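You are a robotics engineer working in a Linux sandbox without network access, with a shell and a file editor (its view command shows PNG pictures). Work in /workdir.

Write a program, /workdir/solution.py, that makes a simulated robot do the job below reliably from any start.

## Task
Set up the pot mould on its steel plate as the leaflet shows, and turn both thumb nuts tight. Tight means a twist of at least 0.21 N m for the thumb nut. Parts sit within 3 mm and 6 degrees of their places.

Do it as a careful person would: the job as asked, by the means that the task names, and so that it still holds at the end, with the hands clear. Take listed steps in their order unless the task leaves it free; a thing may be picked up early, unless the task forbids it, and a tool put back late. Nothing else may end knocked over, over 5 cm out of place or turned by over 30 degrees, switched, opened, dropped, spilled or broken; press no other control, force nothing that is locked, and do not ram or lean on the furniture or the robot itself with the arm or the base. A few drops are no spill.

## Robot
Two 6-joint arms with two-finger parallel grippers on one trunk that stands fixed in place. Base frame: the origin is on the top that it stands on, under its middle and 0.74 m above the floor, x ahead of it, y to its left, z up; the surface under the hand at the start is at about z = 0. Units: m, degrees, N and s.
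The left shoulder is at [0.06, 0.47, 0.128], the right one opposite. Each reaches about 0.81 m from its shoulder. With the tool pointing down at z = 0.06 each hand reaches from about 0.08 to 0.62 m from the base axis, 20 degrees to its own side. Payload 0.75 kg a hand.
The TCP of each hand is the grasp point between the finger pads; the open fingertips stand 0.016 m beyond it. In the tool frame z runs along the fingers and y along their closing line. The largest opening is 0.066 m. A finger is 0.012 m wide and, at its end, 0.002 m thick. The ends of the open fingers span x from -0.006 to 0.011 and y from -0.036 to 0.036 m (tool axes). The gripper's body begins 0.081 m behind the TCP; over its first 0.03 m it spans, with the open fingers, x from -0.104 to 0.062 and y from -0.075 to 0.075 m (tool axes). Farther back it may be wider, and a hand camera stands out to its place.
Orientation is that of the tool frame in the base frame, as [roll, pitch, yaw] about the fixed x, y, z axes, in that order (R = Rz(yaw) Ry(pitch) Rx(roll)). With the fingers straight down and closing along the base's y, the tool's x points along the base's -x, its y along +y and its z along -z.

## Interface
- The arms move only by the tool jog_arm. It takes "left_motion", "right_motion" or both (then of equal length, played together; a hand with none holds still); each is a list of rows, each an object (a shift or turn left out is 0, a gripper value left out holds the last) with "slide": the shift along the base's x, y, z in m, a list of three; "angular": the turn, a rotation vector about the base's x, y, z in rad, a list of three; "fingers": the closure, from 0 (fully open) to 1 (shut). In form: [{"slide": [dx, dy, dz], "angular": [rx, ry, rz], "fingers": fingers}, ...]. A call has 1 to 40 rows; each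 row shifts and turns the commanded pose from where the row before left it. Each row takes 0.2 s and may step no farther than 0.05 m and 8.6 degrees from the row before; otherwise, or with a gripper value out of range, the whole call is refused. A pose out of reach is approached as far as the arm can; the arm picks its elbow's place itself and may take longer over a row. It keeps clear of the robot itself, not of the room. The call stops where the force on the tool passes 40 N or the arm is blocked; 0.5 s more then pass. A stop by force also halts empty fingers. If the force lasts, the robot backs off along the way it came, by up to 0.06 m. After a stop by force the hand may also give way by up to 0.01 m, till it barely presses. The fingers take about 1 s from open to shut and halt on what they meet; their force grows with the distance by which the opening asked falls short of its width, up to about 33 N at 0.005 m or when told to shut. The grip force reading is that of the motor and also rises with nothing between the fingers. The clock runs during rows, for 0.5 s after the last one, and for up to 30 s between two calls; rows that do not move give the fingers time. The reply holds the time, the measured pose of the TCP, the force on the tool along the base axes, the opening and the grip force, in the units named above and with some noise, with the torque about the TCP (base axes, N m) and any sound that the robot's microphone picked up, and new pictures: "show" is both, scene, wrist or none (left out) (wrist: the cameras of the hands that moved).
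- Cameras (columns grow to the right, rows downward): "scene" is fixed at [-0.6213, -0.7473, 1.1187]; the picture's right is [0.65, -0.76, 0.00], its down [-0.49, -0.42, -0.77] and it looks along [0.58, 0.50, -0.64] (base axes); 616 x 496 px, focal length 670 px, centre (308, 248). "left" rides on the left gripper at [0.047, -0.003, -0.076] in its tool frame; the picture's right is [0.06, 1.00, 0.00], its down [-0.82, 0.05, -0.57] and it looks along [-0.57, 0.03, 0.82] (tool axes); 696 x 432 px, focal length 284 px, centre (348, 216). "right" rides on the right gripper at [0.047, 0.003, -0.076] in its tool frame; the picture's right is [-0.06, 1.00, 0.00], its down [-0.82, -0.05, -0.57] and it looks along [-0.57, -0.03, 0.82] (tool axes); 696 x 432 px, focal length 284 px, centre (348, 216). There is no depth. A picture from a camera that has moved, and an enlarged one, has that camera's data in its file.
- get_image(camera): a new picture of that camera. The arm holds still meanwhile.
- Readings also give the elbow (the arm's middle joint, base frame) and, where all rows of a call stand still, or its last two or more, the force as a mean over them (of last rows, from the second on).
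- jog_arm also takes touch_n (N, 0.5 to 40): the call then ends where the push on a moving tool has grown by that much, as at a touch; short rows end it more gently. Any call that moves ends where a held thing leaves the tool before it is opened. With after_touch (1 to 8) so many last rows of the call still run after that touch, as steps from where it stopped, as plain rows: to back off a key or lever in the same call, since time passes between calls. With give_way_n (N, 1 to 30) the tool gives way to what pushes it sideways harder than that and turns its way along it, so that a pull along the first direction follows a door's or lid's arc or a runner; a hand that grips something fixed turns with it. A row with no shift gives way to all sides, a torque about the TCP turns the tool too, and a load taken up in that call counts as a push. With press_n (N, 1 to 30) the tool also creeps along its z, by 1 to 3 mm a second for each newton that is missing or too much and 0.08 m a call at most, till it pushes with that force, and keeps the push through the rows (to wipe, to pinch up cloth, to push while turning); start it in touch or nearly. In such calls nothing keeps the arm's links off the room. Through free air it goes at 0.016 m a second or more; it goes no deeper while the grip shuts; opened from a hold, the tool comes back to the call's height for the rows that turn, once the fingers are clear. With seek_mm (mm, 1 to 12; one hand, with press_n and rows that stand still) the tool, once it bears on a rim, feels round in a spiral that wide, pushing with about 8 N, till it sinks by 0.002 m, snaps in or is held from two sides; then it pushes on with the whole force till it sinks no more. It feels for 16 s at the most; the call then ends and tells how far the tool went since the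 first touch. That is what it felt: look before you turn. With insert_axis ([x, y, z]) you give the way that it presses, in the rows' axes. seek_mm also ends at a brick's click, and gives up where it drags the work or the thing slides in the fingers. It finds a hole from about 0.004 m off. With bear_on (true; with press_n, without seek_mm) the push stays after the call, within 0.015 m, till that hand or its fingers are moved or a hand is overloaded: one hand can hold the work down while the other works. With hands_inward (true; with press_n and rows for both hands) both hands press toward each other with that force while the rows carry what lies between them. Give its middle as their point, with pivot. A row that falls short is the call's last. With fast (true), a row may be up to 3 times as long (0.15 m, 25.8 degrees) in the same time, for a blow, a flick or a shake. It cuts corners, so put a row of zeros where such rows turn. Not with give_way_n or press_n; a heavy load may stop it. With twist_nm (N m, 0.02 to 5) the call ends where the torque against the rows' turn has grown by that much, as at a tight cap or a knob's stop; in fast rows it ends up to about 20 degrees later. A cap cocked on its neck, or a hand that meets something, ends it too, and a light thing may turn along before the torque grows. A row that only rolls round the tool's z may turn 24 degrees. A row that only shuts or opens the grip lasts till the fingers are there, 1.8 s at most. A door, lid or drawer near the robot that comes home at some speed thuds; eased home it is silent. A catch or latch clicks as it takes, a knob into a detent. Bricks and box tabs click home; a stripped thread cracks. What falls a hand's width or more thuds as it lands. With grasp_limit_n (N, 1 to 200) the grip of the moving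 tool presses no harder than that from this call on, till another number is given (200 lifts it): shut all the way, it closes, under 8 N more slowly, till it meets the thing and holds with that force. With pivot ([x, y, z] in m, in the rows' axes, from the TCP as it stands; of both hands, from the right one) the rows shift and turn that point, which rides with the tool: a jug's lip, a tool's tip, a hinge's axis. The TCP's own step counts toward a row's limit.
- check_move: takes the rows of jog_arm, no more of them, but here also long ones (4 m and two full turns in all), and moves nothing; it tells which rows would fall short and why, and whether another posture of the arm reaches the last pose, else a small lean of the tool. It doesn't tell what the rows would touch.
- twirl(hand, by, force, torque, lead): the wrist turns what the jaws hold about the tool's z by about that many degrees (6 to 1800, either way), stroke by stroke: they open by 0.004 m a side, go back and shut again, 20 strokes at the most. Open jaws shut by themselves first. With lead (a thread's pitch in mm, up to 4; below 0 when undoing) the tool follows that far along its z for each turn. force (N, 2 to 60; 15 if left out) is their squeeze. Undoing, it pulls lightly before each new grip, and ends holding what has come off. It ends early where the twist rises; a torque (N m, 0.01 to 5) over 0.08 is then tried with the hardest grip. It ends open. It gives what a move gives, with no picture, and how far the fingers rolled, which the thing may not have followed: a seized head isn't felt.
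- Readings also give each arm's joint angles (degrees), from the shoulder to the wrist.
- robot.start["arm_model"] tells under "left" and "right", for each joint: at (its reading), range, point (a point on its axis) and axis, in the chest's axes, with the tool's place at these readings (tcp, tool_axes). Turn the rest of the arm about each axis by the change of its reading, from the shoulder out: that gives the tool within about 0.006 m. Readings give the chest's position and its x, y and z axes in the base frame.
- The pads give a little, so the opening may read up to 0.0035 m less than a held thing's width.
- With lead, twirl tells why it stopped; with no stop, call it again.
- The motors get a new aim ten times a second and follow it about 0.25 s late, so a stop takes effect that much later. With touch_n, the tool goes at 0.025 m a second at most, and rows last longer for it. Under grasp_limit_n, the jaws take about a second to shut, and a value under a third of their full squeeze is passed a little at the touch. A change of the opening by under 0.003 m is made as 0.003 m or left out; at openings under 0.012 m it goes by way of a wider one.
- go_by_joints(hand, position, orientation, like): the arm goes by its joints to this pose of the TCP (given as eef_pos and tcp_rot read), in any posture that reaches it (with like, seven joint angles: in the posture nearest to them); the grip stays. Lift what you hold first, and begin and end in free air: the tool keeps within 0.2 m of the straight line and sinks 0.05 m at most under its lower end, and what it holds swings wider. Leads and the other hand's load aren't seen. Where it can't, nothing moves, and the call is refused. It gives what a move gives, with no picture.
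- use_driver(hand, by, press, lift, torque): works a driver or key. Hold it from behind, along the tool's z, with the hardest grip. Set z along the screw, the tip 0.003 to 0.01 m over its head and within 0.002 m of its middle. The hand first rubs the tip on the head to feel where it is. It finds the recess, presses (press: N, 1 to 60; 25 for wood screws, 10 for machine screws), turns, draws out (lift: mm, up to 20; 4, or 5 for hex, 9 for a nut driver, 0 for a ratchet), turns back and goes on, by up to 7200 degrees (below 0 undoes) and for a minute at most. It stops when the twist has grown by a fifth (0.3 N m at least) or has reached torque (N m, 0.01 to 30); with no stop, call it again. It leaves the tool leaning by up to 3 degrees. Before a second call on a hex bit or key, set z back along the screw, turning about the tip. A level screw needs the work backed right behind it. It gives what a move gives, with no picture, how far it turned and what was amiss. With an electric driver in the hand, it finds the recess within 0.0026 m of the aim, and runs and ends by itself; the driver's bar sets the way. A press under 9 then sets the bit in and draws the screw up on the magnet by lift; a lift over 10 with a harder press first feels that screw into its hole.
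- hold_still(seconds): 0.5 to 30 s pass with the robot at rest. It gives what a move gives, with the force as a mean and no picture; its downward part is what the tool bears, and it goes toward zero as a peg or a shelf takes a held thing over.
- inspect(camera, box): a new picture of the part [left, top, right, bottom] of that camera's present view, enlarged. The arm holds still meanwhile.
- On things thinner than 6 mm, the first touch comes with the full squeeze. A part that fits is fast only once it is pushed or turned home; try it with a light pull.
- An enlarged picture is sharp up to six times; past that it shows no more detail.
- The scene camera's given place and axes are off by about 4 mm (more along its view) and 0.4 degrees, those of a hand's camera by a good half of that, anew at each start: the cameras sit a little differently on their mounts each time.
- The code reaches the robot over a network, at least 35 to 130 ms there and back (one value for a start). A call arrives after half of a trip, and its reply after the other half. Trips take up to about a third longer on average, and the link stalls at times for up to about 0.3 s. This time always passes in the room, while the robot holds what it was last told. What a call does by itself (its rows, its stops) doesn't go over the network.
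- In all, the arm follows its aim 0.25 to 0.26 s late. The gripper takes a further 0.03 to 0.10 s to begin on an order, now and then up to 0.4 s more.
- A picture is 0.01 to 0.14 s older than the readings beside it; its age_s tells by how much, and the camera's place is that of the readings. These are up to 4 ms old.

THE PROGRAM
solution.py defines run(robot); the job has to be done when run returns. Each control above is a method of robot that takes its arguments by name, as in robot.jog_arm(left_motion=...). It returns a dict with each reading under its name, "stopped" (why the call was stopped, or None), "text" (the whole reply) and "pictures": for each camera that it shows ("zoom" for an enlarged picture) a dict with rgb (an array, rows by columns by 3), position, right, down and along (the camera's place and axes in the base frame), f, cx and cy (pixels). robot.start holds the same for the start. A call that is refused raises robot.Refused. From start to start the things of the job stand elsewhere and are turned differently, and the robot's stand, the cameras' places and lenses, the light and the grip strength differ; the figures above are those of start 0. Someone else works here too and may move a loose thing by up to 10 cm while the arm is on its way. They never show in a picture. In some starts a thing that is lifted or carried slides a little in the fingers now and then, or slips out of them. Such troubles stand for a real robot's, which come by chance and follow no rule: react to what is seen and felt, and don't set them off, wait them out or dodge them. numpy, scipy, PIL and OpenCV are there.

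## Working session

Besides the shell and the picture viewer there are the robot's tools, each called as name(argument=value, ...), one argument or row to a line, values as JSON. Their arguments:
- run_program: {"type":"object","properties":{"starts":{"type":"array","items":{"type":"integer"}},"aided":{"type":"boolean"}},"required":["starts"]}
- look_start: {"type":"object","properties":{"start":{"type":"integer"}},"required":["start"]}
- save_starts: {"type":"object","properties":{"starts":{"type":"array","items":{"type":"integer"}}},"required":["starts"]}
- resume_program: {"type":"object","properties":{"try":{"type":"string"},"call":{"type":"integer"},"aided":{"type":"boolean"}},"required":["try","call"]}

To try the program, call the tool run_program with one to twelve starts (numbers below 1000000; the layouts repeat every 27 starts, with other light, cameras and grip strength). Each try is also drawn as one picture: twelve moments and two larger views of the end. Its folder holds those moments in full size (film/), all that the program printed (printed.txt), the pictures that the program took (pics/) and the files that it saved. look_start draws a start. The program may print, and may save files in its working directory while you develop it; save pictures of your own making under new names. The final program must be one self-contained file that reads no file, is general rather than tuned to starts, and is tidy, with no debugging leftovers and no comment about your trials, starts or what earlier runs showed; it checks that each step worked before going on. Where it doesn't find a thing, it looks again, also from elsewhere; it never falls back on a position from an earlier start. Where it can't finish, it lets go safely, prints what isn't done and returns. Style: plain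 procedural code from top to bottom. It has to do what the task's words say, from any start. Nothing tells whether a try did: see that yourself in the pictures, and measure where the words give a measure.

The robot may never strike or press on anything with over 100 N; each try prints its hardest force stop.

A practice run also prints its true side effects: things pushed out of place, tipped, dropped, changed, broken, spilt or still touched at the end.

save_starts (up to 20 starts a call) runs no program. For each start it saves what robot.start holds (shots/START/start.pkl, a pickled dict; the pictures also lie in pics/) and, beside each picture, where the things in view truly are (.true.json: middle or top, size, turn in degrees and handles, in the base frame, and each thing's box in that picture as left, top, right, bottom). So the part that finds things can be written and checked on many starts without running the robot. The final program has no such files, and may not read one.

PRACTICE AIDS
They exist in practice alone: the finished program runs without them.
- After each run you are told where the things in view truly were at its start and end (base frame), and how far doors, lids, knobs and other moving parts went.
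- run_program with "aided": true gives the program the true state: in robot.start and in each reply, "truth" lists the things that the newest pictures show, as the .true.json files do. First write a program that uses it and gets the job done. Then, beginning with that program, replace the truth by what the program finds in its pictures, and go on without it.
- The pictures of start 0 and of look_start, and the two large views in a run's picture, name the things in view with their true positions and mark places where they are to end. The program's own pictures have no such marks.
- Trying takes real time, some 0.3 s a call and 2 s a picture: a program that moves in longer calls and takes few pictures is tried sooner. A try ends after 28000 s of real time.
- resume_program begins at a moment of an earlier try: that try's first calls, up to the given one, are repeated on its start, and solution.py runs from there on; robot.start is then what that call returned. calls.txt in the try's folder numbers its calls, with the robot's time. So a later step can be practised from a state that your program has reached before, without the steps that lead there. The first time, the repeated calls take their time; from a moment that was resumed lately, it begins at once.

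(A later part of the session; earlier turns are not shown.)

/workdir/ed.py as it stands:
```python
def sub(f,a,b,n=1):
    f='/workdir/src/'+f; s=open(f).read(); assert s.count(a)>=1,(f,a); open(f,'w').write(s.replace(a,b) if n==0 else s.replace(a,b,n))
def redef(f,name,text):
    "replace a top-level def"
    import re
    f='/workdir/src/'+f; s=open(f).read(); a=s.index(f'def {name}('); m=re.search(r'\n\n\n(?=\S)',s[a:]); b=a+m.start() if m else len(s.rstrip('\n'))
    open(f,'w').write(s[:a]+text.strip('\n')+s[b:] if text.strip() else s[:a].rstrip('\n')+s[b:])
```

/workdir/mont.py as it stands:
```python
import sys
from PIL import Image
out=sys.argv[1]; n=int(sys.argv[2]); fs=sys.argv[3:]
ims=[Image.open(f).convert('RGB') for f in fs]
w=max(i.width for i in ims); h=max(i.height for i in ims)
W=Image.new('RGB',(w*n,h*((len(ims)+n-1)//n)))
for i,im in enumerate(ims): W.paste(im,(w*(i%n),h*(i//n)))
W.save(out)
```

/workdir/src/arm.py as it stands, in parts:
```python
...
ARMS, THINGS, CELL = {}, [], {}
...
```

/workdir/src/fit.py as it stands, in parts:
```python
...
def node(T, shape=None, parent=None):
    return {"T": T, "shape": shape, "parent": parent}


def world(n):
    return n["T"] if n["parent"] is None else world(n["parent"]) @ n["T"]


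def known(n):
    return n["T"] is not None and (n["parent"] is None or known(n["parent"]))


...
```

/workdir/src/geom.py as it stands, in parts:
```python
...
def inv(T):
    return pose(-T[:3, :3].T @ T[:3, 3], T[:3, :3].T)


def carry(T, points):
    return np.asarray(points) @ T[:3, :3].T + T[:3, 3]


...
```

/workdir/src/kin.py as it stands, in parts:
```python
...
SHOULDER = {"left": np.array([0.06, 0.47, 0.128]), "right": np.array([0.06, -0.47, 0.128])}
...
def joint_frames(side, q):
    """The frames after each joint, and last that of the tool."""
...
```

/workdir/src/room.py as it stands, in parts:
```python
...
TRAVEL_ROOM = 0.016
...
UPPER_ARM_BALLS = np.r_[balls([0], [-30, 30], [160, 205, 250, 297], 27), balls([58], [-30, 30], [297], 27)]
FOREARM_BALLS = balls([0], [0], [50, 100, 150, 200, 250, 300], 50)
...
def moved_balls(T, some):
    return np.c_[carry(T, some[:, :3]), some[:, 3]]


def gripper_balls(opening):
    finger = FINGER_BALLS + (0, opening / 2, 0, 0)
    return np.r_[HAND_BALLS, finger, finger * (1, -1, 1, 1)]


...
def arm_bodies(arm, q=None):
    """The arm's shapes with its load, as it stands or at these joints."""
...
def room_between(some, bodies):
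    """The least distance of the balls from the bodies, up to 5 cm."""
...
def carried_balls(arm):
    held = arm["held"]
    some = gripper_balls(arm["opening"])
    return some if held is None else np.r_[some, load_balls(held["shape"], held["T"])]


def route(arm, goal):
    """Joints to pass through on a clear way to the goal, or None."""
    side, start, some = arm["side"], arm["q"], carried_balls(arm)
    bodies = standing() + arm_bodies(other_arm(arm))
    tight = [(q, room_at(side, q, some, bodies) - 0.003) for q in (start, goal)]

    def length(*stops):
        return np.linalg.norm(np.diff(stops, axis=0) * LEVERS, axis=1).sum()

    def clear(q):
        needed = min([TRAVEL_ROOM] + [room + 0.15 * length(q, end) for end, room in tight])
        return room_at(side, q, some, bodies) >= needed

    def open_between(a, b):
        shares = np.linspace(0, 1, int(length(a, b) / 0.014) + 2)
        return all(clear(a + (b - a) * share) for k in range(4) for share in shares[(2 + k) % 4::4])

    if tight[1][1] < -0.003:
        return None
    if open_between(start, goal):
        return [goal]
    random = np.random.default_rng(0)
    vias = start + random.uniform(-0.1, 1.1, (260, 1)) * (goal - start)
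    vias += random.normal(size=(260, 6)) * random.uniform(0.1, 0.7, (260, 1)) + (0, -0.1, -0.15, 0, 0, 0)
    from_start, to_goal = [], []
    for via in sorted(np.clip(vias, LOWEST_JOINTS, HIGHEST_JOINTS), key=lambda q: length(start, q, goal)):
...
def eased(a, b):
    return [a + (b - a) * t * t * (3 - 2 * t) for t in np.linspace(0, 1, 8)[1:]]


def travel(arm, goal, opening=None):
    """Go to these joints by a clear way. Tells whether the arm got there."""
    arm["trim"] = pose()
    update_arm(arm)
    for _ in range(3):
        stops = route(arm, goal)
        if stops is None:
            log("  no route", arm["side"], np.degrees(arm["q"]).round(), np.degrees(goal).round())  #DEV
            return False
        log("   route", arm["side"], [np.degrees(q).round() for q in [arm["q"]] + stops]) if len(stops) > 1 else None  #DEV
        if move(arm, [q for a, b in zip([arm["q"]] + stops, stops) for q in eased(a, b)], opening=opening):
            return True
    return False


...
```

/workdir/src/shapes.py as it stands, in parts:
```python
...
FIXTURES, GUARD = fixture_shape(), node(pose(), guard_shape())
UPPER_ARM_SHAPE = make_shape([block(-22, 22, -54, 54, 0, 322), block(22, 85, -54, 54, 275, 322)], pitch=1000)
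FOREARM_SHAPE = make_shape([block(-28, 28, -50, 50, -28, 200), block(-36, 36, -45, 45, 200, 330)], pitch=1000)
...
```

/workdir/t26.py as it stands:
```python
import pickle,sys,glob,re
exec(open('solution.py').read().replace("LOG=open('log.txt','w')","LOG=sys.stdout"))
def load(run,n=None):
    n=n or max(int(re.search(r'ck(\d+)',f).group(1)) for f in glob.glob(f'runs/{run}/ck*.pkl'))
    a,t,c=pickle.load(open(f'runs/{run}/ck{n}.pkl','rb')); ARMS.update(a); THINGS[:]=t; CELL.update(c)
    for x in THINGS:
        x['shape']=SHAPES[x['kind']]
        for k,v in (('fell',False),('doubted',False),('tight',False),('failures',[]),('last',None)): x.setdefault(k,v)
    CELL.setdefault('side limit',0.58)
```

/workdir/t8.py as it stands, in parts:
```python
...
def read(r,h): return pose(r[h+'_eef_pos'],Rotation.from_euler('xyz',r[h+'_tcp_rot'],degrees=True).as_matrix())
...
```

```bash
cd /workdir && (python3 t10.py 0 1 2 3 4 5 6 7 8 9 10 11 12 13 > o1.txt & python3 t10.py 14 15 16 17 18 19 20 21 22 23 24 25 26 > o2.txt; wait); cat o1.txt o2.txt | awk '{s=$1" "$2; for(i=3;i<=NF;i++) if ($i ~ /^col|NONE/) s=s" "$i; print s}'; cat > t36.py <<'E'
exec(open('t26.py').read()); load('039_start75',1133)
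q=np.radians([44.6,-13.4,156.7,76.6,33.7,-124.5]); a=ARMS['right']
fr=joint_frames('right',q+a['errors'][:6])
for k,f in enumerate(fr): print(k,f[:3,3].round(3))
tool=moved_balls(fr[6],gripper_balls(.066))
print('fix',room_between(tool,[CELL['fixtures']]),'upper',room_between(tool,[node(fr[1],UPPER_ARM_SHAPE)]),'fore',room_between(tool,[node(fr[2],FOREARM_SHAPE)]))
print('table',(tool[:,2]-tool[:,3]).min(), tool[(tool[:,2]-tool[:,3]).argmin()], fr[6].round(2))
fo=moved_balls(fr[2],FOREARM_BALLS); print(fo.round(3), room_between(fo,[CELL['fixtures']]))
for t in THINGS:
    if known(t): print(t['kind'],round(room_between(np.r_[tool,fo],[t]),3),world(t)[:3,3].round(3))
E
python3 t36.py
```

```text
0 4s col:r0/0.1@83z12w8
1 4s col:r0/0.3@83z13w8
2 6s col:r0/0.1@83z12w8
3 4s col:r0/0.2@83z12w8
4 5s col:r0/0.2@83z13w8
5 4s col:r0/0.1@83z12w8
6 4s col:r0/0.2@83z12w8
7 4s col:r0/0.0@83z12w8
8 4s col:r0/0.3@83z13w8
9 4s col:r0/0.2@83z12w8
10 4s col:r0/0.1@83z12w8
11 6s col:r0/0.2@83z12w8
12 8s col:r0/0.1@83z12w8
13 4s col:r0/0.1@83z12w8
14 3s col:r0/0.1@83z12w8
15 4s col:r0/0.2@83z12w8
16 10s col:r0/0.1@83z13w8
17 6s col:r0/0.1@83z12w8
18 4s col:r0/0.2@83z12w8
19 3s col:r0/0.1@83z12w8
20 6s col:r0/0.0@83z12w8
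21 4s col:r0/0.2@83z13w8
22 6s col:r0/0.1@83z12w8
23 4s col:r0/0.1@83z12w8
24 5s col:r0/0.0@83z12w8
25 4s col:r0/0.1@83z12w8
26 4s col:r0/0.1@83z12w8
0 [ 0.06  -0.47   0.128]
1 [ 0.06  -0.47   0.128]
2 [ 0.052 -0.478  0.434]
3 [ 0.177 -0.35   0.193]
4 [ 0.177 -0.35   0.193]
5 [ 0.177 -0.35   0.193]
6 [ 0.146 -0.222  0.043]
fix 0.05 upper 0.05 fore -0.045707332850679586
table 0.023240580071670833 [ 0.11283227 -0.22844288  0.02424058  0.001     ] [[ 0.2  -0.97 -0.16  0.15]
 [-0.72 -0.25  0.64 -0.22]
 [-0.66 -0.02 -0.75  0.04]
 [ 0.    0.    0.    1.  ]]
[[ 0.073 -0.457  0.394  0.05 ]
 [ 0.094 -0.435  0.353  0.05 ]
 [ 0.115 -0.414  0.313  0.05 ]
 [ 0.135 -0.393  0.273  0.05 ]
 [ 0.156 -0.372  0.233  0.05 ]
 [ 0.177 -0.35   0.193  0.05 ]] 0.017891815078491705
plate 0.05 [ 0.331 -0.052 -0.   ]
leaflet 0.05 [0.601 0.237 0.   ]
collar 0.003 [ 0.089 -0.207  0.008]
core 0.05 [ 0.331 -0.052  0.01 ]
end wall 0.05 [ 0.09  -0.004  0.   ]
end wall 0.05 [ 0.245 -0.024  0.005]
bar 0.05 [ 0.162  0.018 -0.   ]
holder 0.05 [ 0.411  0.304 -0.   ]
long wall 0.05 [ 0.285 -0.051  0.01 ]
long wall 0.009 [ 0.188 -0.243  0.006]
pin 0.05 [ 0.401  0.129 -0.   ]
pin 0.05 [ 0.255  0.151 -0.   ]
nut 0.05 [ 0.461 -0.157 -0.   ]
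nut 0.05 [ 0.449  0.198 -0.   ]
```

```bash
cd /workdir && ls runs/039_start75/film; tail -3 runs/039_start75/log.txt | cut -c1-200; grep -n "^11[3-4][0-9]" runs/039_start75/calls.txt | cut -c1-260 | head -14; grep -a '!! right' runs/039_start75/log.txt | awk 'NR%8==0' | sed 's/\[.stopped in row//; s/(right hand): the force on the tool passed its limit at//; s/(the readings are from after the stop)//; s/; the commanded pose is now the measured one.\]//' | cut -c1-150
```

```text
00_0s.png
01_114s.png
02_233s.png
03_535s.png
04_780s.png
05_1011s.png
06_1387s.png
07_1741s.png
08_2003s.png
09_2162s.png
10_2403s.png
11_2922s.png
[2921]   !! right 32 ['right hand out of reach, approached as far as the arm can: row 3 (row 3: joint 6 at its end (1 is at the shoulder); short by 0.02 m and 2.0 degrees)', 'stopped in row 3 (right h
[2922]   !! right 32 ['stopped in row 3 (right hand): the force on the tool passed its limit at 44 N (the readings are from after the stop); the commanded pose is now the measured one'] [103.9, -2.5, 
[2922] END real 2431 cpu 1018
1130:1130 2541.5 s jog_arm
1131:1131 2543.4 s jog_arm
1132:1132 2543.5 s get_image
1133:1133 2543.5 s inspect
1134:1134 2554.2 s jog_arm
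1135:1135 2557.4 s jog_arm
1136:1136 2557.4 s get_image
1137:1137 2557.7 s get_image
1138:1138 2559.4 s jog_arm
1139:1139 2561.0 s jog_arm
1140:1140 2563.7 s jog_arm
1141:1141 2566.5 s jog_arm
1142:1142 2567.6 s jog_arm
1143:1143 2568.9 s jog_arm
[2591]   !! right 16  4  48 N  [60.5, -10.7, 0.0, 156.6, 94.5, 19.2, -154.8]
[2626]   !! right 35  3  54 N  [68.3, -11.9, 0.0, 156.7, 100.3, 10.8, -159.7]
[2658]   !! right 14  3  60 N  [79.4, -13.1, 0.0, 156.2, 84.6, -1.3, -149.1]
[2699]   !! right 112  9  106 N  [90.1, -14.1, 0.0, 157.6, 74.7, -4.5, -175.3]
[2749]   !! right 26  4  56 N  [94.4, -13.3, 0.0, 157.7, 31.0, 0.3, -174.9]
[2768]   !! right 35  2  45 N  [97.6, -13.1, 0.0, 157.8, 16.1, 0.0, -167.3]
[2807]   !! right 43 ["right hand out of reach, approached as far as the arm can: row 3 (row 3: the arm would meet the robot's body; short by 0.008 m 
[2816]   !! right 30  2  45 N  [101.0, -11.1, 0.0, 154.9, -1.5, 0.3, -145.9]
[2824]   !! right 35 ["right hand out of reach, approached as far as the arm can: row 1 (row 1: the arm would meet the robot's body; short by 0.022 m 
[2832]   !! right 36  3  43 N  [103.6, -11.1, 0.0, 155.2, -3.4, 1.2, -156.6]
[2846]   !! right 39  3  46 N  [104.8, -11.3, 0.0, 156.5, -18.2, -0.2, -156.0]
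[2857]   !! right 23 ['right hand out of reach, approached as far as the arm can: row 3 (row 3: joint 6 at its end (1 is at the shoulder); short by 0.
[2866]   !! right 39 ['right hand out of reach, approached as far as the arm can: row 2 (row 2: joint 6 at its end (1 is at the shoulder); short by 0.
[2875]   !! right 42 ['right hand out of reach, approached as far as the arm can: row 2 (row 2: joint 6 at its end (1 is at the shoulder); short by 0.
[2885]   !! right 39  3  56 N  [112.1, -4.7, 0.0, 147.7, -157.9, -5.7, -167.1]
[2894]   !! right 43  3  40 N  [111.6, -3.8, 0.0, 148.2, -156.9, -2.3, -166.6]
[2908]   !! right 41 ['right hand out of reach, approached as far as the arm can: row 2 (row 2: joint 4 at its end (1 is at the shoulder); short by 0.
[2918]   !! right 28 ['right hand out of reach, approached as far as the arm can: row 4 (row 4: joint 6 at its end (1 is at the shoulder); short by 0.
```

```bash
cd /workdir && ls runs/039_start75/pics | tail -12; grep -a "^k26[0-9]\|^k259" runs/039_start75/log.txt | cut -c1-60 | head; rm -f v/a.png; python3 mont.py v/a.png 2 runs/039_start75/film/11_2922s.png runs/039_start75/k259* $(ls runs/039_start75/pics/*scene*.png | tail -1)
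```

```text
990_left.json
990_left.png
991_right.json
991_right.png
992_scene.json
992_scene.png
995_zoom.json
995_zoom.png
996_right.json
996_right.png
998_left.json
998_left.png
k259 [2564]    settle  -0.8 -13.2  -0.2 / -4.5  -1.6   2.3 m
```

View /workdir/v/a.png

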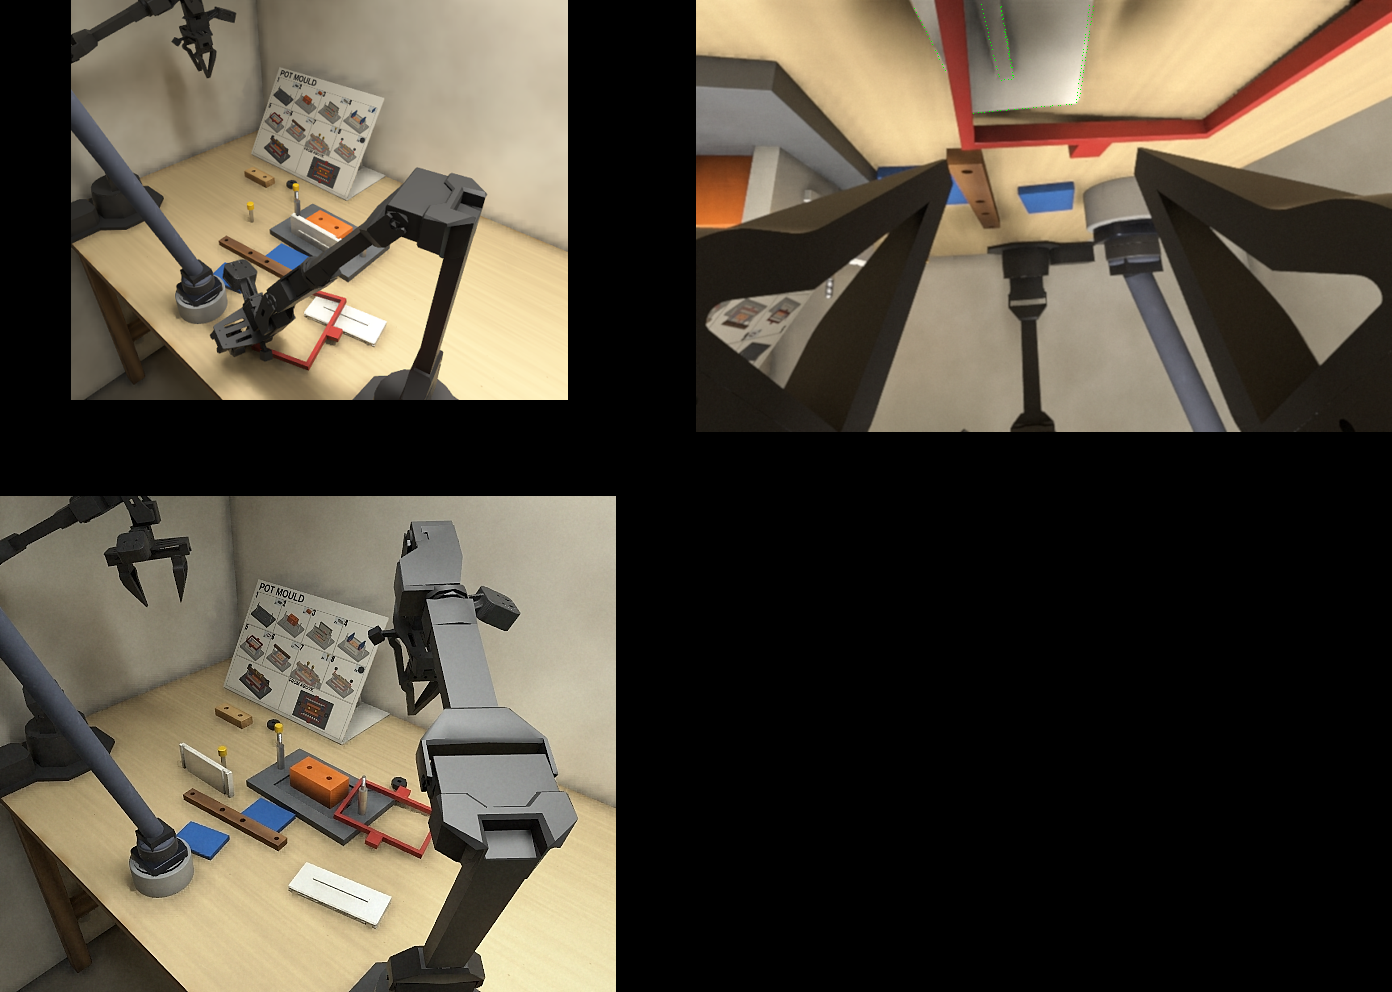

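```bash
cd /workdir && cat > t36.py <<'E'
exec(open('t26.py').read())
import glob,re
for n in (1058,1088,1133,1143,1151,1154):
    load('039_start75',n)
    print(n,{s:np.degrees(a['bias']).round(1).tolist() for s,a in ARMS.items()})
B=[]
for d in glob.glob('runs/039_start*')+glob.glob('runs/035_start*'):
    if '75' in d: continue
    for f in glob.glob(d+'/ck*.pkl'):
        a,t,c=pickle.load(open(f,'rb')); B+= [np.degrees(x['bias']) for x in a.values()]
B=np.array(B); print(len(B)); print(np.percentile(B,[0,1,5,50,95,99,100],axis=0).round(1))
E
python3 t36.py; grep -ah "joints allow" -r runs/039_start75/printed.txt | head -3; ls runs/039_start75 | grep -v "^k\|^ck\|^close"
```

```text
1058 {'left': [-0.4, -0.3, 0.9, -0.2, -2.7, 0.0], 'right': [0.5, -0.7, 0.9, -0.5, -0.9, 0.9]}
1088 {'left': [-0.2, -0.6, 2.1, 0.2, -0.7, -0.7], 'right': [2.0, -3.2, 6.1, -2.0, -2.9, -4.6]}
1133 {'left': [0.3, -2.8, 4.7, -0.7, -5.3, 0.5], 'right': [3.3, -0.9, 3.8, -1.0, -4.5, -3.9]}
1143 {'left': [0.5, -0.7, 2.4, -2.2, -3.0, 1.6], 'right': [5.5, 5.9, 3.9, 5.9, -5.9, -10.8]}
1151 {'left': [0.9, -0.3, 0.6, -1.1, -0.4, -0.1], 'right': [5.5, 5.9, 3.9, 5.9, -5.9, -10.8]}
1154 {'left': [0.9, -0.3, 0.6, -1.1, -0.4, -0.1], 'right': [5.5, 5.9, 3.9, 5.9, -5.9, -10.8]}
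740
[[-1.7 -3.7 -2.5 -5.4 -4.5 -3.1]
 [-1.3 -2.7 -1.7 -3.7 -3.5 -2.6]
 [-1.1 -1.9 -0.9 -1.9 -2.6 -1.4]
 [-0.1 -0.7  0.5  0.1 -0.8  0.1]
 [ 1.2  0.7  2.6  1.6  0.6  2.4]
 [ 1.9  1.3  3.4  2.7  1.2  4.4]
 [ 2.7  2.6  4.7  3.4  1.8  7.1]]
calls.txt
film
film.png
log.txt
pics
printed.txt
solution.py
```

```bash
cd /workdir && cat > t36.py <<'E'
exec(open('t26.py').read())
load('039_start75',1058)
L,R=ARMS['left'],ARMS['right']
print(np.degrees(L['q']).round(),np.degrees(R['q']).round(), R['hand']['T'][:3,3].round(3))
q1=np.radians([-59.,  13.,  83., -15.,  71.,  10.])
for s in np.linspace(0,1.3,14):
    q=L['q']+(q1-L['q'])*s; fr=joint_frames('left',q)
    parts={'upper':moved_balls(fr[1],UPPER_ARM_BALLS),'fore':moved_balls(fr[2],FOREARM_BALLS),'tool':moved_balls(fr[6],carried_balls(L))}
    print(round(s,1),fr[6][:3,3].round(3),{k:[round(room_between(v,[b])*1e3) for b in arm_bodies(R)] for k,v in parts.items()})
q=q1; fr=joint_frames('left',q); tool=moved_balls(fr[6],carried_balls(L)); 
frR=joint_frames('right',R['q'])
for name,F in (('fore',frR[2]),('wrist',frR[4]),('tool',frR[6])):
    p=carry(inv(F),tool[:,:3]); k=np.argsort(np.linalg.norm(p-(0,0,{'fore':.3,'wrist':0,'tool':-.15}[name]),axis=1)-tool[:,3])[:4]; print(name,(p[k]*1e3).round().tolist(),tool[k,3], k)
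E
python3 t36.py; sed -n '/^HAND_SHAPE/,/^$/p' src/shapes.py; grep -a "hand on the other\|other arm" -r runs/*/log.txt | cut -c1-60 | head
```

```text
[-57.  -8. 130. -26.  37.  51.] [ 87.  17.  88. -24.  47.  85.] [0.145 0.059 0.161]
0.0 [0.21  0.147 0.099] {'upper': [50, 50, 50, 50, 50], 'fore': [50, 50, 50, 50, 50], 'tool': [36, 50, 33, 50, 50]}
0.1 [0.215 0.133 0.109] {'upper': [50, 50, 50, 50, 50], 'fore': [50, 50, 50, 50, 50], 'tool': [24, 50, 36, 50, 50]}
0.2 [0.22  0.12  0.119] {'upper': [50, 50, 50, 50, 50], 'fore': [50, 50, 50, 50, 50], 'tool': [12, 50, 23, 50, 50]}
0.3 [0.225 0.108 0.128] {'upper': [50, 50, 50, 50, 50], 'fore': [50, 50, 50, 50, 50], 'tool': [6, 50, 21, 50, 50]}
0.4 [0.23  0.096 0.138] {'upper': [50, 50, 50, 50, 50], 'fore': [50, 50, 50, 50, 50], 'tool': [6, 50, 23, 50, 50]}
0.5 [0.235 0.085 0.147] {'upper': [50, 50, 50, 50, 50], 'fore': [50, 50, 50, 50, 50], 'tool': [13, 50, 22, 50, 50]}
0.6 [0.24  0.075 0.155] {'upper': [50, 50, 50, 50, 50], 'fore': [42, 50, 50, 50, 50], 'tool': [6, 50, 30, 50, 50]}
0.7 [0.246 0.066 0.164] {'upper': [50, 50, 50, 50, 50], 'fore': [40, 50, 50, 50, 50], 'tool': [-6, 50, 38, 50, 50]}
0.8 [0.25  0.057 0.172] {'upper': [50, 50, 50, 50, 50], 'fore': [48, 50, 50, 50, 50], 'tool': [-16, 50, 41, 50, 50]}
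0.9 [0.255 0.049 0.18 ] {'upper': [50, 50, 50, 50, 50], 'fore': [50, 50, 50, 50, 50], 'tool': [-8, 50, 42, 50, 50]}
1.0 [0.26  0.042 0.187] {'upper': [50, 50, 50, 50, 50], 'fore': [50, 50, 50, 50, 50], 'tool': [-9, 50, 44, 50, 50]}
1.1 [0.265 0.036 0.194] {'upper': [50, 50, 50, 50, 50], 'fore': [50, 50, 50, 50, 50], 'tool': [-8, 50, 50, 50, 50]}
1.2 [0.269 0.03  0.201] {'upper': [50, 50, 50, 50, 50], 'fore': [50, 50, 50, 50, 50], 'tool': [-2, 50, 50, 50, 50]}
1.3 [0.274 0.025 0.208] {'upper': [50, 50, 50, 50, 50], 'fore': [50, 50, 50, 50, 50], 'tool': [4, 50, 50, 50, 50]}
fore [[9.0, -141.0, 382.0], [-14.0, -143.0, 384.0], [10.0, -123.0, 418.0], [-13.0, -125.0, 419.0]] [0.021 0.021 0.021 0.021] [0 1 8 9]
wrist [[-17.0, -126.0, 103.0], [-32.0, -137.0, 90.0], [-47.0, -108.0, 123.0], [-62.0, -119.0, 109.0]] [0.021 0.021 0.021 0.021] [0 1 8 9]
tool [[-127.0, 6.0, -97.0], [-112.0, 38.0, -77.0], [-139.0, 21.0, -110.0], [-124.0, 52.0, -91.0]] [0.021 0.021 0.021 0.021] [0 8 1 9]
HAND_SHAPE = make_shape([block(-36, 36, -75, 75, -130, -81), block(-36, 36, -42, 42, -220, -130),
                         block(-104, -36, -26, 26, -145, -81), block(36, 62, -15, 15, -111, -81)], pitch=1000)
runs/039_start75/log.txt:[2379]   !! left 13 ['stopped in ro
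```

```bash
cd /workdir && python3 - <<'E'
from ed import *
redef('room.py','room_at','''def rooms_at(side, q, tool_balls, bodies, spare=0.0):
    """How far the arm keeps from the bodies (less the spare), the table, the room's walls, its waist's axis and itself."""
    frames = joint_frames(side, q)
    upper, tool = moved_balls(frames[1], UPPER_ARM_BALLS), moved_balls(frames[6], tool_balls)
    some = np.r_[upper, moved_balls(frames[2], FOREARM_BALLS), tool]
    table = (some[:, 2] - some[:, 3])[len(upper):] - CELL["floor"]
    walls = np.minimum(CELL["side limit"] - some[:, 1], CELL["back limit"] - some[:, 0]) - some[:, 3]
    wrist_ahead = (frames[3][:2, 3] - SHOULDER[side][:2]) @ frames[0][:2, 0]
    itself = min(room_between(tool, [node(frames[1], UPPER_ARM_SHAPE)]), room_between(tool[tool[:, 3] > 0], [GUARD]))
    return np.array([room_between(some, bodies) - spare, 3 * table.min(), walls.min() + TRAVEL_ROOM, wrist_ahead - 0.075, itself])


def room_at(side, q, tool_balls, bodies, spare=0.0):
    return rooms_at(side, q, tool_balls, bodies, spare).min()
''')
sub('room.py','''    tight = [(q, room_at(side, q, some, bodies) - 0.003) for q in (start, goal)]
''','''    at_start, at_goal = (rooms_at(side, q, some, bodies) - 0.003 for q in (start, goal))
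''')
sub('room.py','''        needed = min([TRAVEL_ROOM] + [room + 0.15 * length(q, end) for end, room in tight])
        return room_at(side, q, some, bodies) >= needed
''','''        near_ends = np.minimum(at_start + 0.15 * length(q, start), at_goal + 0.15 * length(q, goal))
        return (rooms_at(side, q, some, bodies) >= np.minimum(near_ends, TRAVEL_ROOM)).all()
''')
sub('room.py','if tight[1][1] < -0.003:','if at_goal.min() < -0.003:')
sub('room.py','''    for _ in range(3):
        stops = route(arm, goal)''','''    for stride in (0.03, 0.01, 0.01):
        stops = route(arm, goal)''')
sub('room.py','for q in eased(a, b)], opening=opening):','for q in eased(a, b)], stride, opening=opening):')
E
sed -n '/^def find(/,$p' src/find.py; head -30 runs/039_start70/log.txt | cut -c1-150 | grep -v "sight\|route"; grep -a "SURVEY" runs/039_start70/log.txt | head -14; python3 - <<'E'
import json
for t in json.load(open('/workdir/shots/16/pics/000_scene.true.json'))['things']: print(t['name'],t['centre'],t['yaw'],t.get('box'))
E
```

```text
def find(thing, views, roughly=False, within=np.inf):
    """Look for the thing in these views and note its pose. Roughly, the cameras may be some degrees off."""
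    thing["T"], shape, fallen = None, thing["shape"], thing["fell"]
    maps, best = [colour_map(view, thing, fallen) for view in views], (0, 0, None)
    for guess in guesses_for(thing, views, maps, thing["last"], within):
        sizes = [colour_scores([view], [match], shape, guess[None])[1][0] * view["f"] / np.linalg.norm(gap(world(view["camera"]), guess)[:3])
                 for view, match in zip(views, maps)]
        near = [views[k] for k in np.argsort(sizes)[-4:]]
        thing["T"] = guess
        for thing["T"] in look_alikes(thing):
            share, count = fit_thing(near, thing, max(6, 60 * shape["radius"] * (1 + roughly)), spread(4, 1))
            score, area = colour_scores(views, maps, shape, thing["T"][None])
            log("    try", thing["kind"], fmt(gap(pose(), thing["T"])), round(share, 2), count, (score / (area + 1e-9)).round(2))  #DEV
            if share > 0.44 + 12 / (count + 25) and score[0] > 0.05 * area[0] and share ** 4 * count > best[0]:
                best = share ** 4 * count, share, thing["T"]
        if best[1] > 0.7 and not fallen:
            break
    thing["T"] = best[2]
    return thing["T"] is not None


def find_leaflet(leaflet, views):
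    """Look for the leaflet, which stands facing the robot: first for its printed face, then for its outline and ruled lines."""
    face = np.array([on_board(x, up) for x in np.linspace(-190, 190, 12) for up in np.linspace(20, 280, 7)]) * MM
    beside = np.array([on_board(x, up) for x in (-245, 245) for up in np.linspace(40, 280, 7)]
                      + [on_board(x, up) for x in np.linspace(-190, 190, 12) for up in (-25, 330)]) * MM
    grid = pose_grid(flat(0.55, 0, -90), (0.55, 0, 0), ranged(300, 15), ranged(450, 15), [0], [0], [0], ranged(12, 12))
    scores = np.zeros(len(grid))
    for view in views:
        paper = np.float32(has_colour(view, "leaflet"))
        printed = cv2.blur(np.float32(edge_field(view, 2).max(0) > 128), (15, 15))
        match = np.minimum(cv2.blur(paper, (15, 15)) / 0.3, printed / 0.25).clip(0, 1) - 0.5
        match = cv2.copyMakeBorder((match * ~view["screened"])[1:-1, 1:-1], 1, 1, 1, 1, cv2.BORDER_CONSTANT)
        scores += sample(match, project(view, carry_all(grid, face))[0]).mean(1)
        scores -= sample(np.maximum(match, 0), project(view, carry_all(grid, beside))[0]).mean(1)
    best, tried = (0, None), []
    for T in grid[np.argsort(-scores)[:60]]:
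        if len(tried) < 3 and all(np.linalg.norm(gap(T, other)[:3]) > 0.04 for other in tried):
            tried.append(T)
            leaflet["T"] = T
            share, count = fit_thing(views, leaflet, 32, spread(4, 1))
            log("    leaflet", fmt(gap(pose(), T)), fmt(gap(pose(), leaflet["T"])), round(share, 2), count)  #DEV
            if share > max(0.5, best[0]) and count > 150:
                best = share, leaflet["T"]
    leaflet["T"] = best[1]
    return best[1] is not None
[10] mount left  -3.9  -3.3   3.0 /  0.0  -0.0  -0.0 [1. 1.]
[10] mount right   3.2   1.4  -0.7 /  0.0   0.0  -0.0 [1.   0.97]
[10]    likely plate [340.2 339.7] [1.02 1.02]
[10]     try plate 194.8 -67.2  -0.0 /  0.0  -0.0 -93.6 0.91 266.0 [0.94]
k2 [10]     leaflet 355.0 270.0   0.0 /  0.0   0.0 -90.0 365.3 287.5   0.0 / -0.0   0.0 -94.6 0.64 319.0
[10]     leaflet 355.0 225.0   0.0 /  0.0   0.0 -90.0 363.6 207.5   0.0 / -0.0   0.0 -94.2 0.57 323.0
[10]     leaflet 355.0 315.0   0.0 /  0.0   0.0 -90.0 375.9 300.4   0.0 / -0.0   0.0 -93.9 0.77 312.0
k3 [23] mount left  -3.9  -3.3   3.1 /  0.0  -0.0  -0.0 [0.99 0.99]
k8 [51] mount right   3.2   1.4  -0.7 /  0.0   0.0  -0.0 [1. 1.]
k12 [65] calibrated [1.5 1.  2.3 1.2 1.8 1.8 0.8 0.7 0.9 0.9 1.1 1.2] [ 0.1838 -0.0649 -0.    ] -93.27014695357292 [array([ 0.6,  0.6, -0.4, -1.3,  0.
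[65] CK 29
[77] scene -10.4   5.5   8.7 /  0.1  -0.0  -0.0 [0.94 0.5 ] [429. 169.]
[98]    likely collar [ 67.7  68.7   4.7   4.8   0.   -2.   -4.8  -0.6   0.    0.    6.7 -17.3] [ 0.33  0.33  0.04  0.04  0.   -0.18 -0.21 -0.21  0.  
[98]     try collar 296.8 -340.4   0.0 /  0.0   0.0 -132.2 0.97 834.0 [0.31]
[98] SURVEY 3 collar 296.8 -340.4   0.0 /  0.0   0.0 -132.2
[98] SURVEY 3 collar 296.8 -340.4   0.0 /  0.0   0.0 -132.2
[98] SURVEY 3 core  49.6 -282.8  -0.0 /  0.0   0.0 -90.3
[98] SURVEY 3 end wall 231.1 141.4  -0.0 / -0.0  -0.0  88.0
[98] SURVEY 3 end wall  85.7 262.7   0.0 / -0.0  -0.0 -86.8
[98] SURVEY 3 bar -128.1 -270.1  -0.0 /  0.0  -0.0 -66.8
[98] SURVEY 3 holder 217.4 305.9  -0.0 / -0.0  -0.0  90.3
[98] SURVEY 3 long wall -108.2 236.9   0.0 /  0.0  -0.0 111.2
[98] SURVEY 3 pin 168.6 352.9  -0.0 /  0.0  -0.0 168.0
[98] SURVEY 3 pin   2.7 309.9   0.0 /  0.0  -0.0 -120.7
[98] SURVEY 3 nut 319.5  51.4   0.0 / -0.0   0.0 -143.8
[98] SURVEY 3 nut 326.8 -52.1  -0.0 / -0.0  -0.0 -128.0
[338] SURVEY 3 long wall 188.2   7.8  25.5 /-105.8   2.4  -0.6
[404] SURVEY 2 long wall 197.2   7.3  32.4 /  5.2 144.4 105.6
[485] SURVEY 3 long wall 192.0   3.3  10.7 /  3.8 139.1 106.6
mould plate [0.182, -0.065, 0.051] -93.0 [284, 172, 428, 255]
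mould core [0.046, -0.282, 0.023] -90.0 [449, 262, 519, 300]
long wall [-0.106, 0.24, 0.031] 110.0 [134, 351, 231, 397]
end wall [0.084, 0.262, 0.031] -87.0 [146, 255, 202, 274]
long wall [0.048, 0.192, 0.031] 94.0 [166, 273, 260, 296]
end wall [0.229, 0.147, 0.031] -92.0 [215, 179, 266, 198]
collar [0.296, -0.339, 0.006] 48.0 [441, 109, 553, 208]
clamp bar [-0.128, -0.27, 0.007] 113.0 [417, 346, 552, 420]
drain pin [0.002, 0.309, 0.03] 101.0 [136, 301, 152, 317]
drain pin [0.168, 0.353, 0.03] 135.0 [118, 211, 133, 230]
thumb nut [0.317, 0.051, 0.009] 136.0 [284, 141, 301, 159]
thumb nut [0.325, -0.054, 0.009] 51.0 [339, 136, 356, 154]
leaflet [0.365, 0.309, 0.133] -94.0 [0, 14, 271, 179]
pin holder [0.218, 0.305, 0.011] -90.0 [128, 188, 185, 211]
```

View /workdir/runs/039_start70/film/00_0s.png

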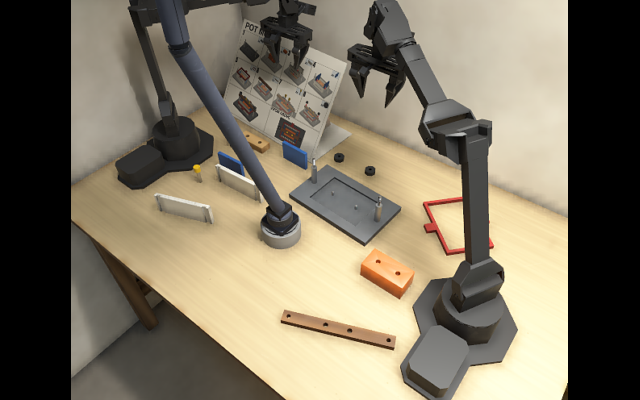

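```bash
cd /workdir && awk '/^\[98\]/,/^\[181\]/' runs/039_start70/log.txt | grep -a "long wall" | cut -c1-200 | head -50; sed -n '1,/^def find(/p' src/find.py
```

```text
[98]    likely long wall [41.1 46.3 38.2 31.7 37.9 33.2 45.3 31.4 31.4 42.3 33.3 34.1] [0.54 0.65 1.01 0.82 0.86 0.78 0.41 1.11 1.11 0.63 0.44 0.26]
[98]     try long wall -163.2 -434.2  -0.0 / -0.0   0.0 -99.3 0.12 277.0 [0.45]
[98]     try long wall -162.7 -431.6  -0.0 /  0.0   0.0  82.4 0.1 249.0 [0.38]
[98]     try long wall -108.2 236.9   0.0 /  0.0  -0.0 111.2 0.62 265.0 [0.3]
[98]     try long wall -108.3 239.1  -0.0 / -0.0   0.0 -69.6 0.58 279.0 [0.31]
[98]     try long wall -80.6 -308.7  -0.0 / -0.0  -0.0  83.7 0.14 326.0 [0.3]
[98]     try long wall -79.1 -309.3  -0.0 / -0.0   0.0 -103.9 0.16 336.0 [0.25]
[98]     try long wall -161.2 -421.1  -0.0 /  0.0   0.0  88.2 0.12 266.0 [0.28]
[98]     try long wall -161.0 -421.3  -0.0 / -0.0   0.0 -92.5 0.12 305.0 [0.58]
[98]     try long wall 205.2 -567.1   0.0 / -0.0  -0.0 -138.8 0.0 164.0 [0.71]
[98]     try long wall 205.0 -567.3   0.0 /  0.0   0.0  41.2 0.0 149.0 [0.73]
[98]     try long wall 208.0 -548.1   0.0 /  0.0  -0.0 -97.7 0.05 200.0 [0.65]
[98]     try long wall 208.9 -547.2   0.0 /  0.0   0.0  79.0 0.04 168.0 [0.46]
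[98]     try long wall -166.4 -333.5  -0.0 / -0.0  -0.0  97.4 0.13 337.0 [0.13]
[98]     try long wall -166.2 -333.9  -0.0 / -0.0  -0.0 -84.1 0.1 365.0 [-0.06]
[98] SURVEY 3 long wall -108.2 236.9   0.0 /  0.0  -0.0 111.2
[98]    likely long wall [46.1 39.5 38.3 41.2 39.3 33.4 30.1 30.5 26.5 28.  39.8 32.1] [0.65 0.49 0.86 0.45 1.21 0.55 1.32 1.2  0.97 1.02 0.5  1.2 ]
[98]     try long wall -163.3 -433.1  -0.0 / -0.0   0.0 -98.3 0.11 279.0 [0.5]
[98]     try long wall -163.0 -430.1  -0.0 / -0.0   0.0  82.6 0.12 249.0 [0.33]
[98]     try long wall -72.6 -294.2  -0.0 / -0.0   0.0 107.5 0.14 364.0 [0.18]
[98]     try long wall -74.8 -286.7  -0.0 / -0.0  -0.0 -71.9 0.13 380.0 [0.22]
[98]     try long wall -63.9 -308.1   0.0 /  0.0   0.0 -79.1 0.16 431.0 [0.22]
[98]     try long wall -67.6 -308.3  -0.0 /  0.0  -0.0  99.1 0.17 380.0 [0.16]
[98]     try long wall -159.7 -410.3  -0.0 /  0.0  -0.0 -44.5 0.06 421.0 [0.34]
[98]     try long wall -156.8 -412.4   0.0 / -0.0   0.0 135.8 0.06 396.0 [0.15]
[98]     try long wall 222.3 -561.8   0.0 /  0.0   0.0  52.0 0.0 108.0 [0.67]
[98]     try long wall 222.3 -561.7  -0.0 /  0.0  -0.0 -125.3 0.0 127.0 [0.58]
[98]     try long wall 192.5 -549.0   0.0 / -0.0   0.0 -96.8 0.0 233.0 [0.47]
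[98]     try long wall 192.5 -548.7   0.0 /  0.0  -0.0  83.1 0.0 210.0 [0.71]
[98]     try long wall -112.6 -365.9   0.0 /  0.0  -0.0  23.6 0.1 325.0 [0.19]
[98]     try long wall -114.2 -366.5  -0.0 /  0.0  -0.0 -150.9 0.09 321.0 [-0.02]
[112]    likely long wall [76.8 74.3 59.2 67.7 55.4 55.3 57.6 73.4 80.9 55.8 46.5 35.4] [0.55 0.62 0.93 0.81 0.77 1.09 0.8  0.61 0.71 1.12 0.82 0.33]
[112]     try long wall -158.0 -433.8   0.0 /  0.0  -0.0 -88.9 0.16 505.0 [0.47]
[112]     try long wall -158.5 -433.3   0.0 / -0.0  -0.0  90.8 0.22 440.0 [0.39]
[112]     try long wall -166.3 -399.4   0.0 / -0.0   0.0  85.1 0.08 506.0 [0.4]
[112]     try long wall -166.4 -399.2   0.0 / -0.0  -0.0 -94.4 0.1 579.0 [0.3]
[112]     try long wall -163.0 -421.4  -0.0 /  0.0   0.0  86.5 0.13 447.0 [0.4]
[112]     try long wall -162.5 -420.1  -0.0 / -0.0   0.0 -92.0 0.14 522.0 [0.66]
[112]     try long wall 192.4 -547.4   0.0 / -0.0  -0.0 -100.3 0.0 372.0 [0.29]
[112]     try long wall 194.6 -547.5   0.0 / -0.0  -0.0  76.9 0.03 334.0 [0.36]
[112]     try long wall 229.3 -558.3   0.0 / -0.0   0.0 -128.8 0.0 252.0 [0.72]
[112]     try long wall 229.1 -558.1   0.0 /  0.0   0.0  47.2 0.0 217.0 [-0.06]
[112]     try long wall 209.4 -565.9   0.0 / -0.0  -0.0 -134.3 0.02 309.0 [0.46]
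[112]     try long wall 207.4 -566.8   0.0 / -0.0   0.0  51.3 0.03 279.0 [0.51]
[112]     try long wall 156.7 -645.6  -0.0 /  0.0  -0.0 -93.1 0.0 300.0 [0.9]
[112]     try long wall 156.7 -645.3   0.0 /  0.0   0.0  86.5 0.0 258.0 [-0.23]
[124]    likely long wall [75.8 73.8 59.1 55.4 67.6 81.2 57.8 49.3 60.9 51.1 61.7 70. ] [0.68 0.5  0.58 1.1  0.55 0.7  0.88 0.93 0.66 0.85 0.33 0.9 ]
[124]     try long wall -159.2 -434.0   0.0 /  0.0  -0.0 -88.7 0.17 514.0 [0.47]
[124]     try long wall -158.5 -433.9   0.0 / -0.0  -0.0  91.0 0.23 434.0 [0.39]
[124]     try long wall -157.5 -426.4   0.0 /  0.0  -0.0 -89.0 0.16 535.0 [0.57]
# ---------------------------------------------------------------- finding things by colour and outline
# A colour is log(red / green), log(blue / green) and log(green), each less that of the table.

COLOURS = {
    "table": ((-0.03, -0.05, -0.15), (0.03, 0.05, 0.15)),
    "leaflet": ((-0.17, 0.07, -1.3), (-0.01, 0.32, 0.8)),
    "plate": ((-0.18, 0.17, -0.7), (-0.07, 0.33, -0.15)),
    "collar": ((0.33, -0.16, -1.7), (0.95, 0.25, -0.35)),
    "core": ((0.17, -0.6, -1.3), (0.65, -0.12, 0.05)),
    "end wall": ((-0.8, 0.31, -1.3), (-0.14, 0.9, 0.15)),
    "bar": ((0.095, -0.27, -1.5), (0.3, 0.07, -0.33)),
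    "holder": ((0.05, -0.24, -1.0), (0.18, -0.08, 0.14)),
    "long wall": ((-0.14, 0.07, -0.22), (-0.02, 0.26, 0.5)),
    "pin": ((-0.06, -1.4, -0.7), (0.2, -0.35, 0.45)),
    "nut": ((-0.16, -0.03, -1.7), (0.05, 0.31, -0.5)),
}
EITHER_WAY_UP = ("end wall", "collar", "bar")
RANDOM = np.random.default_rng(1)


def points_at(view, pixels, height):
    """Where the rays through these pixels come down to this height, or are 3 m long."""
    T = world(view["camera"])
    rays = np.c_[(pixels - view["centre"]) / view["f"], np.ones(len(pixels))] @ T[:3, :3].T
    return T[:3, 3] + rays * np.minimum((T[2, 3] - height) / np.maximum(-rays[:, 2], 1e-6), 3)[:, None]


def ground_in(view):
    """Where the rays through every fourth pixel meet the table's plane."""
    columns, rows = view["size"] // 4
    return points_at(view, (np.mgrid[:columns, :rows].T.reshape(-1, 2) + 0.5) * view["size"] / (columns, rows) - 0.5, 0)


def full_mask(view, coarse, margin=0):
    mask = cv2.resize(np.uint8(coarse).reshape(view["size"][::-1] // 4), tuple(view["size"]), interpolation=cv2.INTER_NEAREST)
    return cv2.dilate(mask, np.ones((2 * margin + 1,) * 2, np.uint8)) > 0


def covered_by(view, bodies, margin):
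    """The mask of the pixels that show these bodies, or lie within the margin of them."""
    return full_mask(view, hidden(world(view["camera"])[:3, 3], ground_in(view), bodies), margin)


def within_cell(points):
    return (points[:, 0] > -0.25) & (points[:, 0] < CELL["back limit"]) & (abs(points[:, 1]) < SIDE_WALL)


def colours_in(view):
    """Each pixel's colour, in thousandths, against that of the table nearby."""
    if "colours" not in view:
        red, green, blue = cv2.split(np.log(cv2.GaussianBlur(np.float32(view["rgb"]), (0, 0), 0.8) + 12))
        colour, ground = cv2.merge([red - green, blue - green, green]), ground_in(view)
        view["screened"], view["table"] = covered_by(view, view["robot"], 4), full_mask(view, within_cell(ground))
        small, usable = colour[::4, ::4], (view["table"] & ~view["screened"])[::4, ::4]
        warm = small[usable & (abs(small - (0.13, -0.3, 5.1)) < (0.12, 0.2, 0.9)).all(2)]
        warm = warm[warm[:, 1] <= np.percentile(warm[:, 1], 70)] if len(warm) > 50 else [(0.13, -0.3, 5.1)]
        table = np.median(warm, 0)
        for tolerance, blur in (((0.045, 0.075, 0.6), 25), ((0.035, 0.06, 0.3), 9)):
            wood = np.float32((abs(small - table) < tolerance).all(2) & usable)[..., None]
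            share = cv2.GaussianBlur(wood, (0, 0), blur)[..., None]
            table = (cv2.GaussianBlur(small * wood, (0, 0), blur) + 0.01 * table) / (share + 0.01)
        view["colours"] = np.int16(1000 * (colour - cv2.resize(np.float32(table), tuple(view["size"]))))
    return view["colours"]


def has_colour(view, kind):
    low, high = (tuple(int(1000 * value) for value in corner) for corner in COLOURS[kind])
    return (cv2.inRange(colours_in(view), low, high) > 0) & ~view["screened"]


def colour_fit(view, kind):
    """For each pixel 1 if it has this kind's colour, -1 if it has the table's, and else a little under 0."""
    own, table = has_colour(view, kind), has_colour(view, "table")
    return np.float32(1.15) * own - np.float32(0.85) * (table & ~own) - np.float32(0.15) * ~view["screened"]


def colour_map(view, thing, on_others):
    """The colour's fit where no other thing accounts for it. With on_others the thing may lie on those of other colours."""
    match, others = colour_fit(view, thing["kind"]), standing(thing)[1:]
    alike = [other for other in others if not on_others or other["kind"] in ("leaflet", thing["kind"])]
    match = np.where(covered_by(view, others, 1), np.maximum(match, 0), match) if on_others else match
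    return match * (view["table"] & ~covered_by(view, alike, 2))


def colour_scores(views, maps, shape, poses):
    """For each pose the area of the thing's colour that it covers, less a share of that round it, and its area in view."""
    scores, areas = np.zeros(len(poses)), np.zeros(len(poses))
    skin, faces, count = shape["skin"], shape["faces"], len(shape["skin"])
    points = np.float32(np.c_[np.r_[skin, skin + 0.5 * (skin - skin.mean(0))], np.ones(2 * count)].T)
    for view, match in zip(views, maps):
        seen = inv(world(view["camera"]))[:3] @ poses
        eyes = -(seen[:, None, :, 3] @ seen[:, :, :3])[:, 0]
        facing = np.maximum(eyes @ faces.T - (faces * skin).sum(1), 0) / np.linalg.norm(eyes - skin.mean(0), axis=1)[:, None]
        x, y, z = (np.float32(seen[:, k]) @ points for k in range(3))
        scale, (cx, cy) = np.float32(view["f"]) / np.maximum(z, 1e-3), np.float32(view["centre"])
        values = cv2.remap(match, cx + x * scale, cy + y * scale, cv2.INTER_LINEAR)
        scores += (facing * (values[:, :count] - 0.7 * np.maximum(values[:, count:], 0))).sum(1)
        areas += (facing * (values[:, :count] != 0)).sum(1)
    return scores / 0.7, areas


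def on_table(poses, shape):
    """The poses, raised or lowered till the shape touches the table."""
    poses[:, 2, 3] = -(poses[:, 2, :3] @ shape["corners"].T).min(1)
    return poses


def scattered(poses, shape, sigma, count):
    """So many poses round each of these, itself the first, and none in the table."""
    d = RANDOM.normal(size=(len(poses), count, 6)) * sigma * RANDOM.integers(2, size=(len(poses), count, 6))
    d[:, 0] = 0
    poses, d, middle = np.repeat(poses, count, 0), d.reshape(-1, 6), shape["skin"].mean(0)
    centres = poses[:, :3, :3] @ middle + poses[:, :3, 3] + d[:, :3]
    poses[:, :3, :3] = turn(d[:, 3:]) @ poses[:, :3, :3]
    poses[:, :3, 3] = centres - poses[:, :3, :3] @ middle
    poses[:, 2, 3] = np.maximum(poses[:, 2, 3], on_table(poses.copy(), shape)[:, 2, 3])
    return poses


def likely_poses(views, maps, thing, fallen, around, within):
    """A few poses round a point in which the thing best covers patches of its colour: upright on the table, or fallen anyhow."""
    shape, seeds = thing["shape"], []
    middle = shape["skin"].mean(0)
    rests = np.array(resting_turns() if fallen else [pose()])
    for view, match in zip(views, maps):
        pixels = np.argwhere(match > 0.3)[:, ::-1]
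        count = min(8 * len(pixels), (9000 if fallen else 6000) // len(views))
        if count:
            poses = rests[RANDOM.integers(len(rests), size=count)]
            poses[:, :3, :3] = turn(np.outer(RANDOM.uniform(0, 2 * np.pi, count), (0, 0, 1))) @ poses[:, :3, :3]
            offsets = (on_table(poses, shape)[:, :3, :3] @ RANDOM.choice(shape["skin"], count)[..., None])[..., 0]
            poses[:, 2, 3] += fallen * RANDOM.choice([0, 0, 0, 0.013, 0.04, 0.07, 0.09], count)
            centres = points_at(view, pixels[RANDOM.integers(len(pixels), size=count)], poses[:, 2, 3] + offsets[:, 2])
            poses[:, :3, 3] = centres - offsets
            seeds += list(poses[np.hypot(*(centres[:, :2] - around[:2]).T) < within])
    if not seeds:
        return []
    seeds, best = np.array(seeds), []
    for T in seeds[np.argsort(-colour_scores(views, maps, shape, seeds)[0])][:600]:
        apart = [np.linalg.norm(carry(T, middle) - carry(other, middle)) > 0.8 * shape["radius"] for other in best]
        if len(best) < 12 and apart.count(False) < (4 if fallen else 2):
            best.append(T)
    best = np.array(best)
    for scale in 0.72 ** np.arange(11):
        sigma = scale * np.r_[0.3 * shape["radius"] * np.array([1, 1, 0.5 * fallen]), 0.25 * fallen, 0.25 * fallen, 0.3]
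        poses = scattered(best, shape, sigma, 60)
        scores = colour_scores(views, maps, shape, poses)[0].reshape(len(best), 60)
        best = poses[np.arange(len(best)) * 60 + scores.argmax(1)]
    scores, areas = colour_scores(views, maps, shape, best)
    log("   likely", thing["kind"], (scores * 1e4).round(1), (scores / (areas + 1e-9)).round(2))  #DEV
    return [best[k] for k in np.argsort(-scores) if scores[k] > max(0.12 * areas[k], 0.25 * scores.max(), 1e-5)]


def resting_turns():
    return [spin("x", angle) for angle in (0, 90, 180, 270)] + [spin("y", angle) for angle in (90, 270)]


def half_turn(shape, axis):
    """The pose that turns the shape half round about its middle."""
    middle = shape["middle"] * (0, 0, 1)
    return pose(middle) @ spin(axis, 180) @ pose(-middle)


def look_alikes(thing):
    """The poses in which the thing shows about the same patch of colour as in its own."""
    kind, T, shape = thing["kind"], thing["T"], thing["shape"]
    if kind == "pin" and thing["fell"]:
        head = shape["skin"].mean(0)
        turns = [pose()] + [spin("z", yaw) @ spin("y", 85) for yaw in range(0, 360, 12)]
        return [T] + [pose(carry(T, head)) @ other @ pose(-head) for other in turns]
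    turns = [spin("z", yaw) for yaw in {"long wall": (0, 180), "nut": (0, 15, 30)}.get(kind, (0,))]
    if thing["fell"] and kind not in EITHER_WAY_UP:
        turns += [half_turn(shape, "x") @ other for other in turns]
    return [T @ other for other in turns]


def fit_thing(views, thing, reach, camera_doubt):
    """Fit the thing's outline from about reach mm off. Gives the share of it that was matched and the number of points."""
    bodies, views = standing()[1:], [dict(view, camera=node(world(view["camera"]))) for view in views]
    turns = ranged(1, 1 / 3) * min(12, np.degrees(reach * MM / thing["shape"]["radius"]))
    search_near(views, thing, ranged(reach, min(reach / 4, 4)), turns, bodies)
    doubt = spread(reach, 6) if thing["fell"] else spread((reach, reach, 0.1), (0.05, 0.05, 5))
    free = [(thing, thing["T"], doubt)] + [(view["camera"], view["camera"]["T"], camera_doubt) for view in views]
    _, share, count = fit(views, [thing], bodies, free, [r for r in (12, 8, 5, 3, 2, 1.3) if r <= 0.7 * reach + 1])
    return share[0], count[0]


def guesses_for(thing, views, maps, last, within):
    """Up to seven unlike poses to try for the thing, within this distance of its last pose if it had one."""
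    area = (np.zeros(3), np.inf) if last is None else (carry(last, thing["shape"]["middle"]), thing["shape"]["radius"] + within)
    poses, guesses = likely_poses(views, maps, thing, False, *area), []
    if thing["fell"]:
        poses = [last] * (last is not None) + poses[:1] + likely_poses(views, maps, thing, True, *area)
    for T in poses:
        if all(np.linalg.norm(gap(T, other) * (1, 1, 1, 0.03, 0.03, 0.03)) > 0.004 for other in guesses):
            guesses.append(T)
    return guesses[:7]


def find(thing, views, roughly=False, within=np.inf):
```

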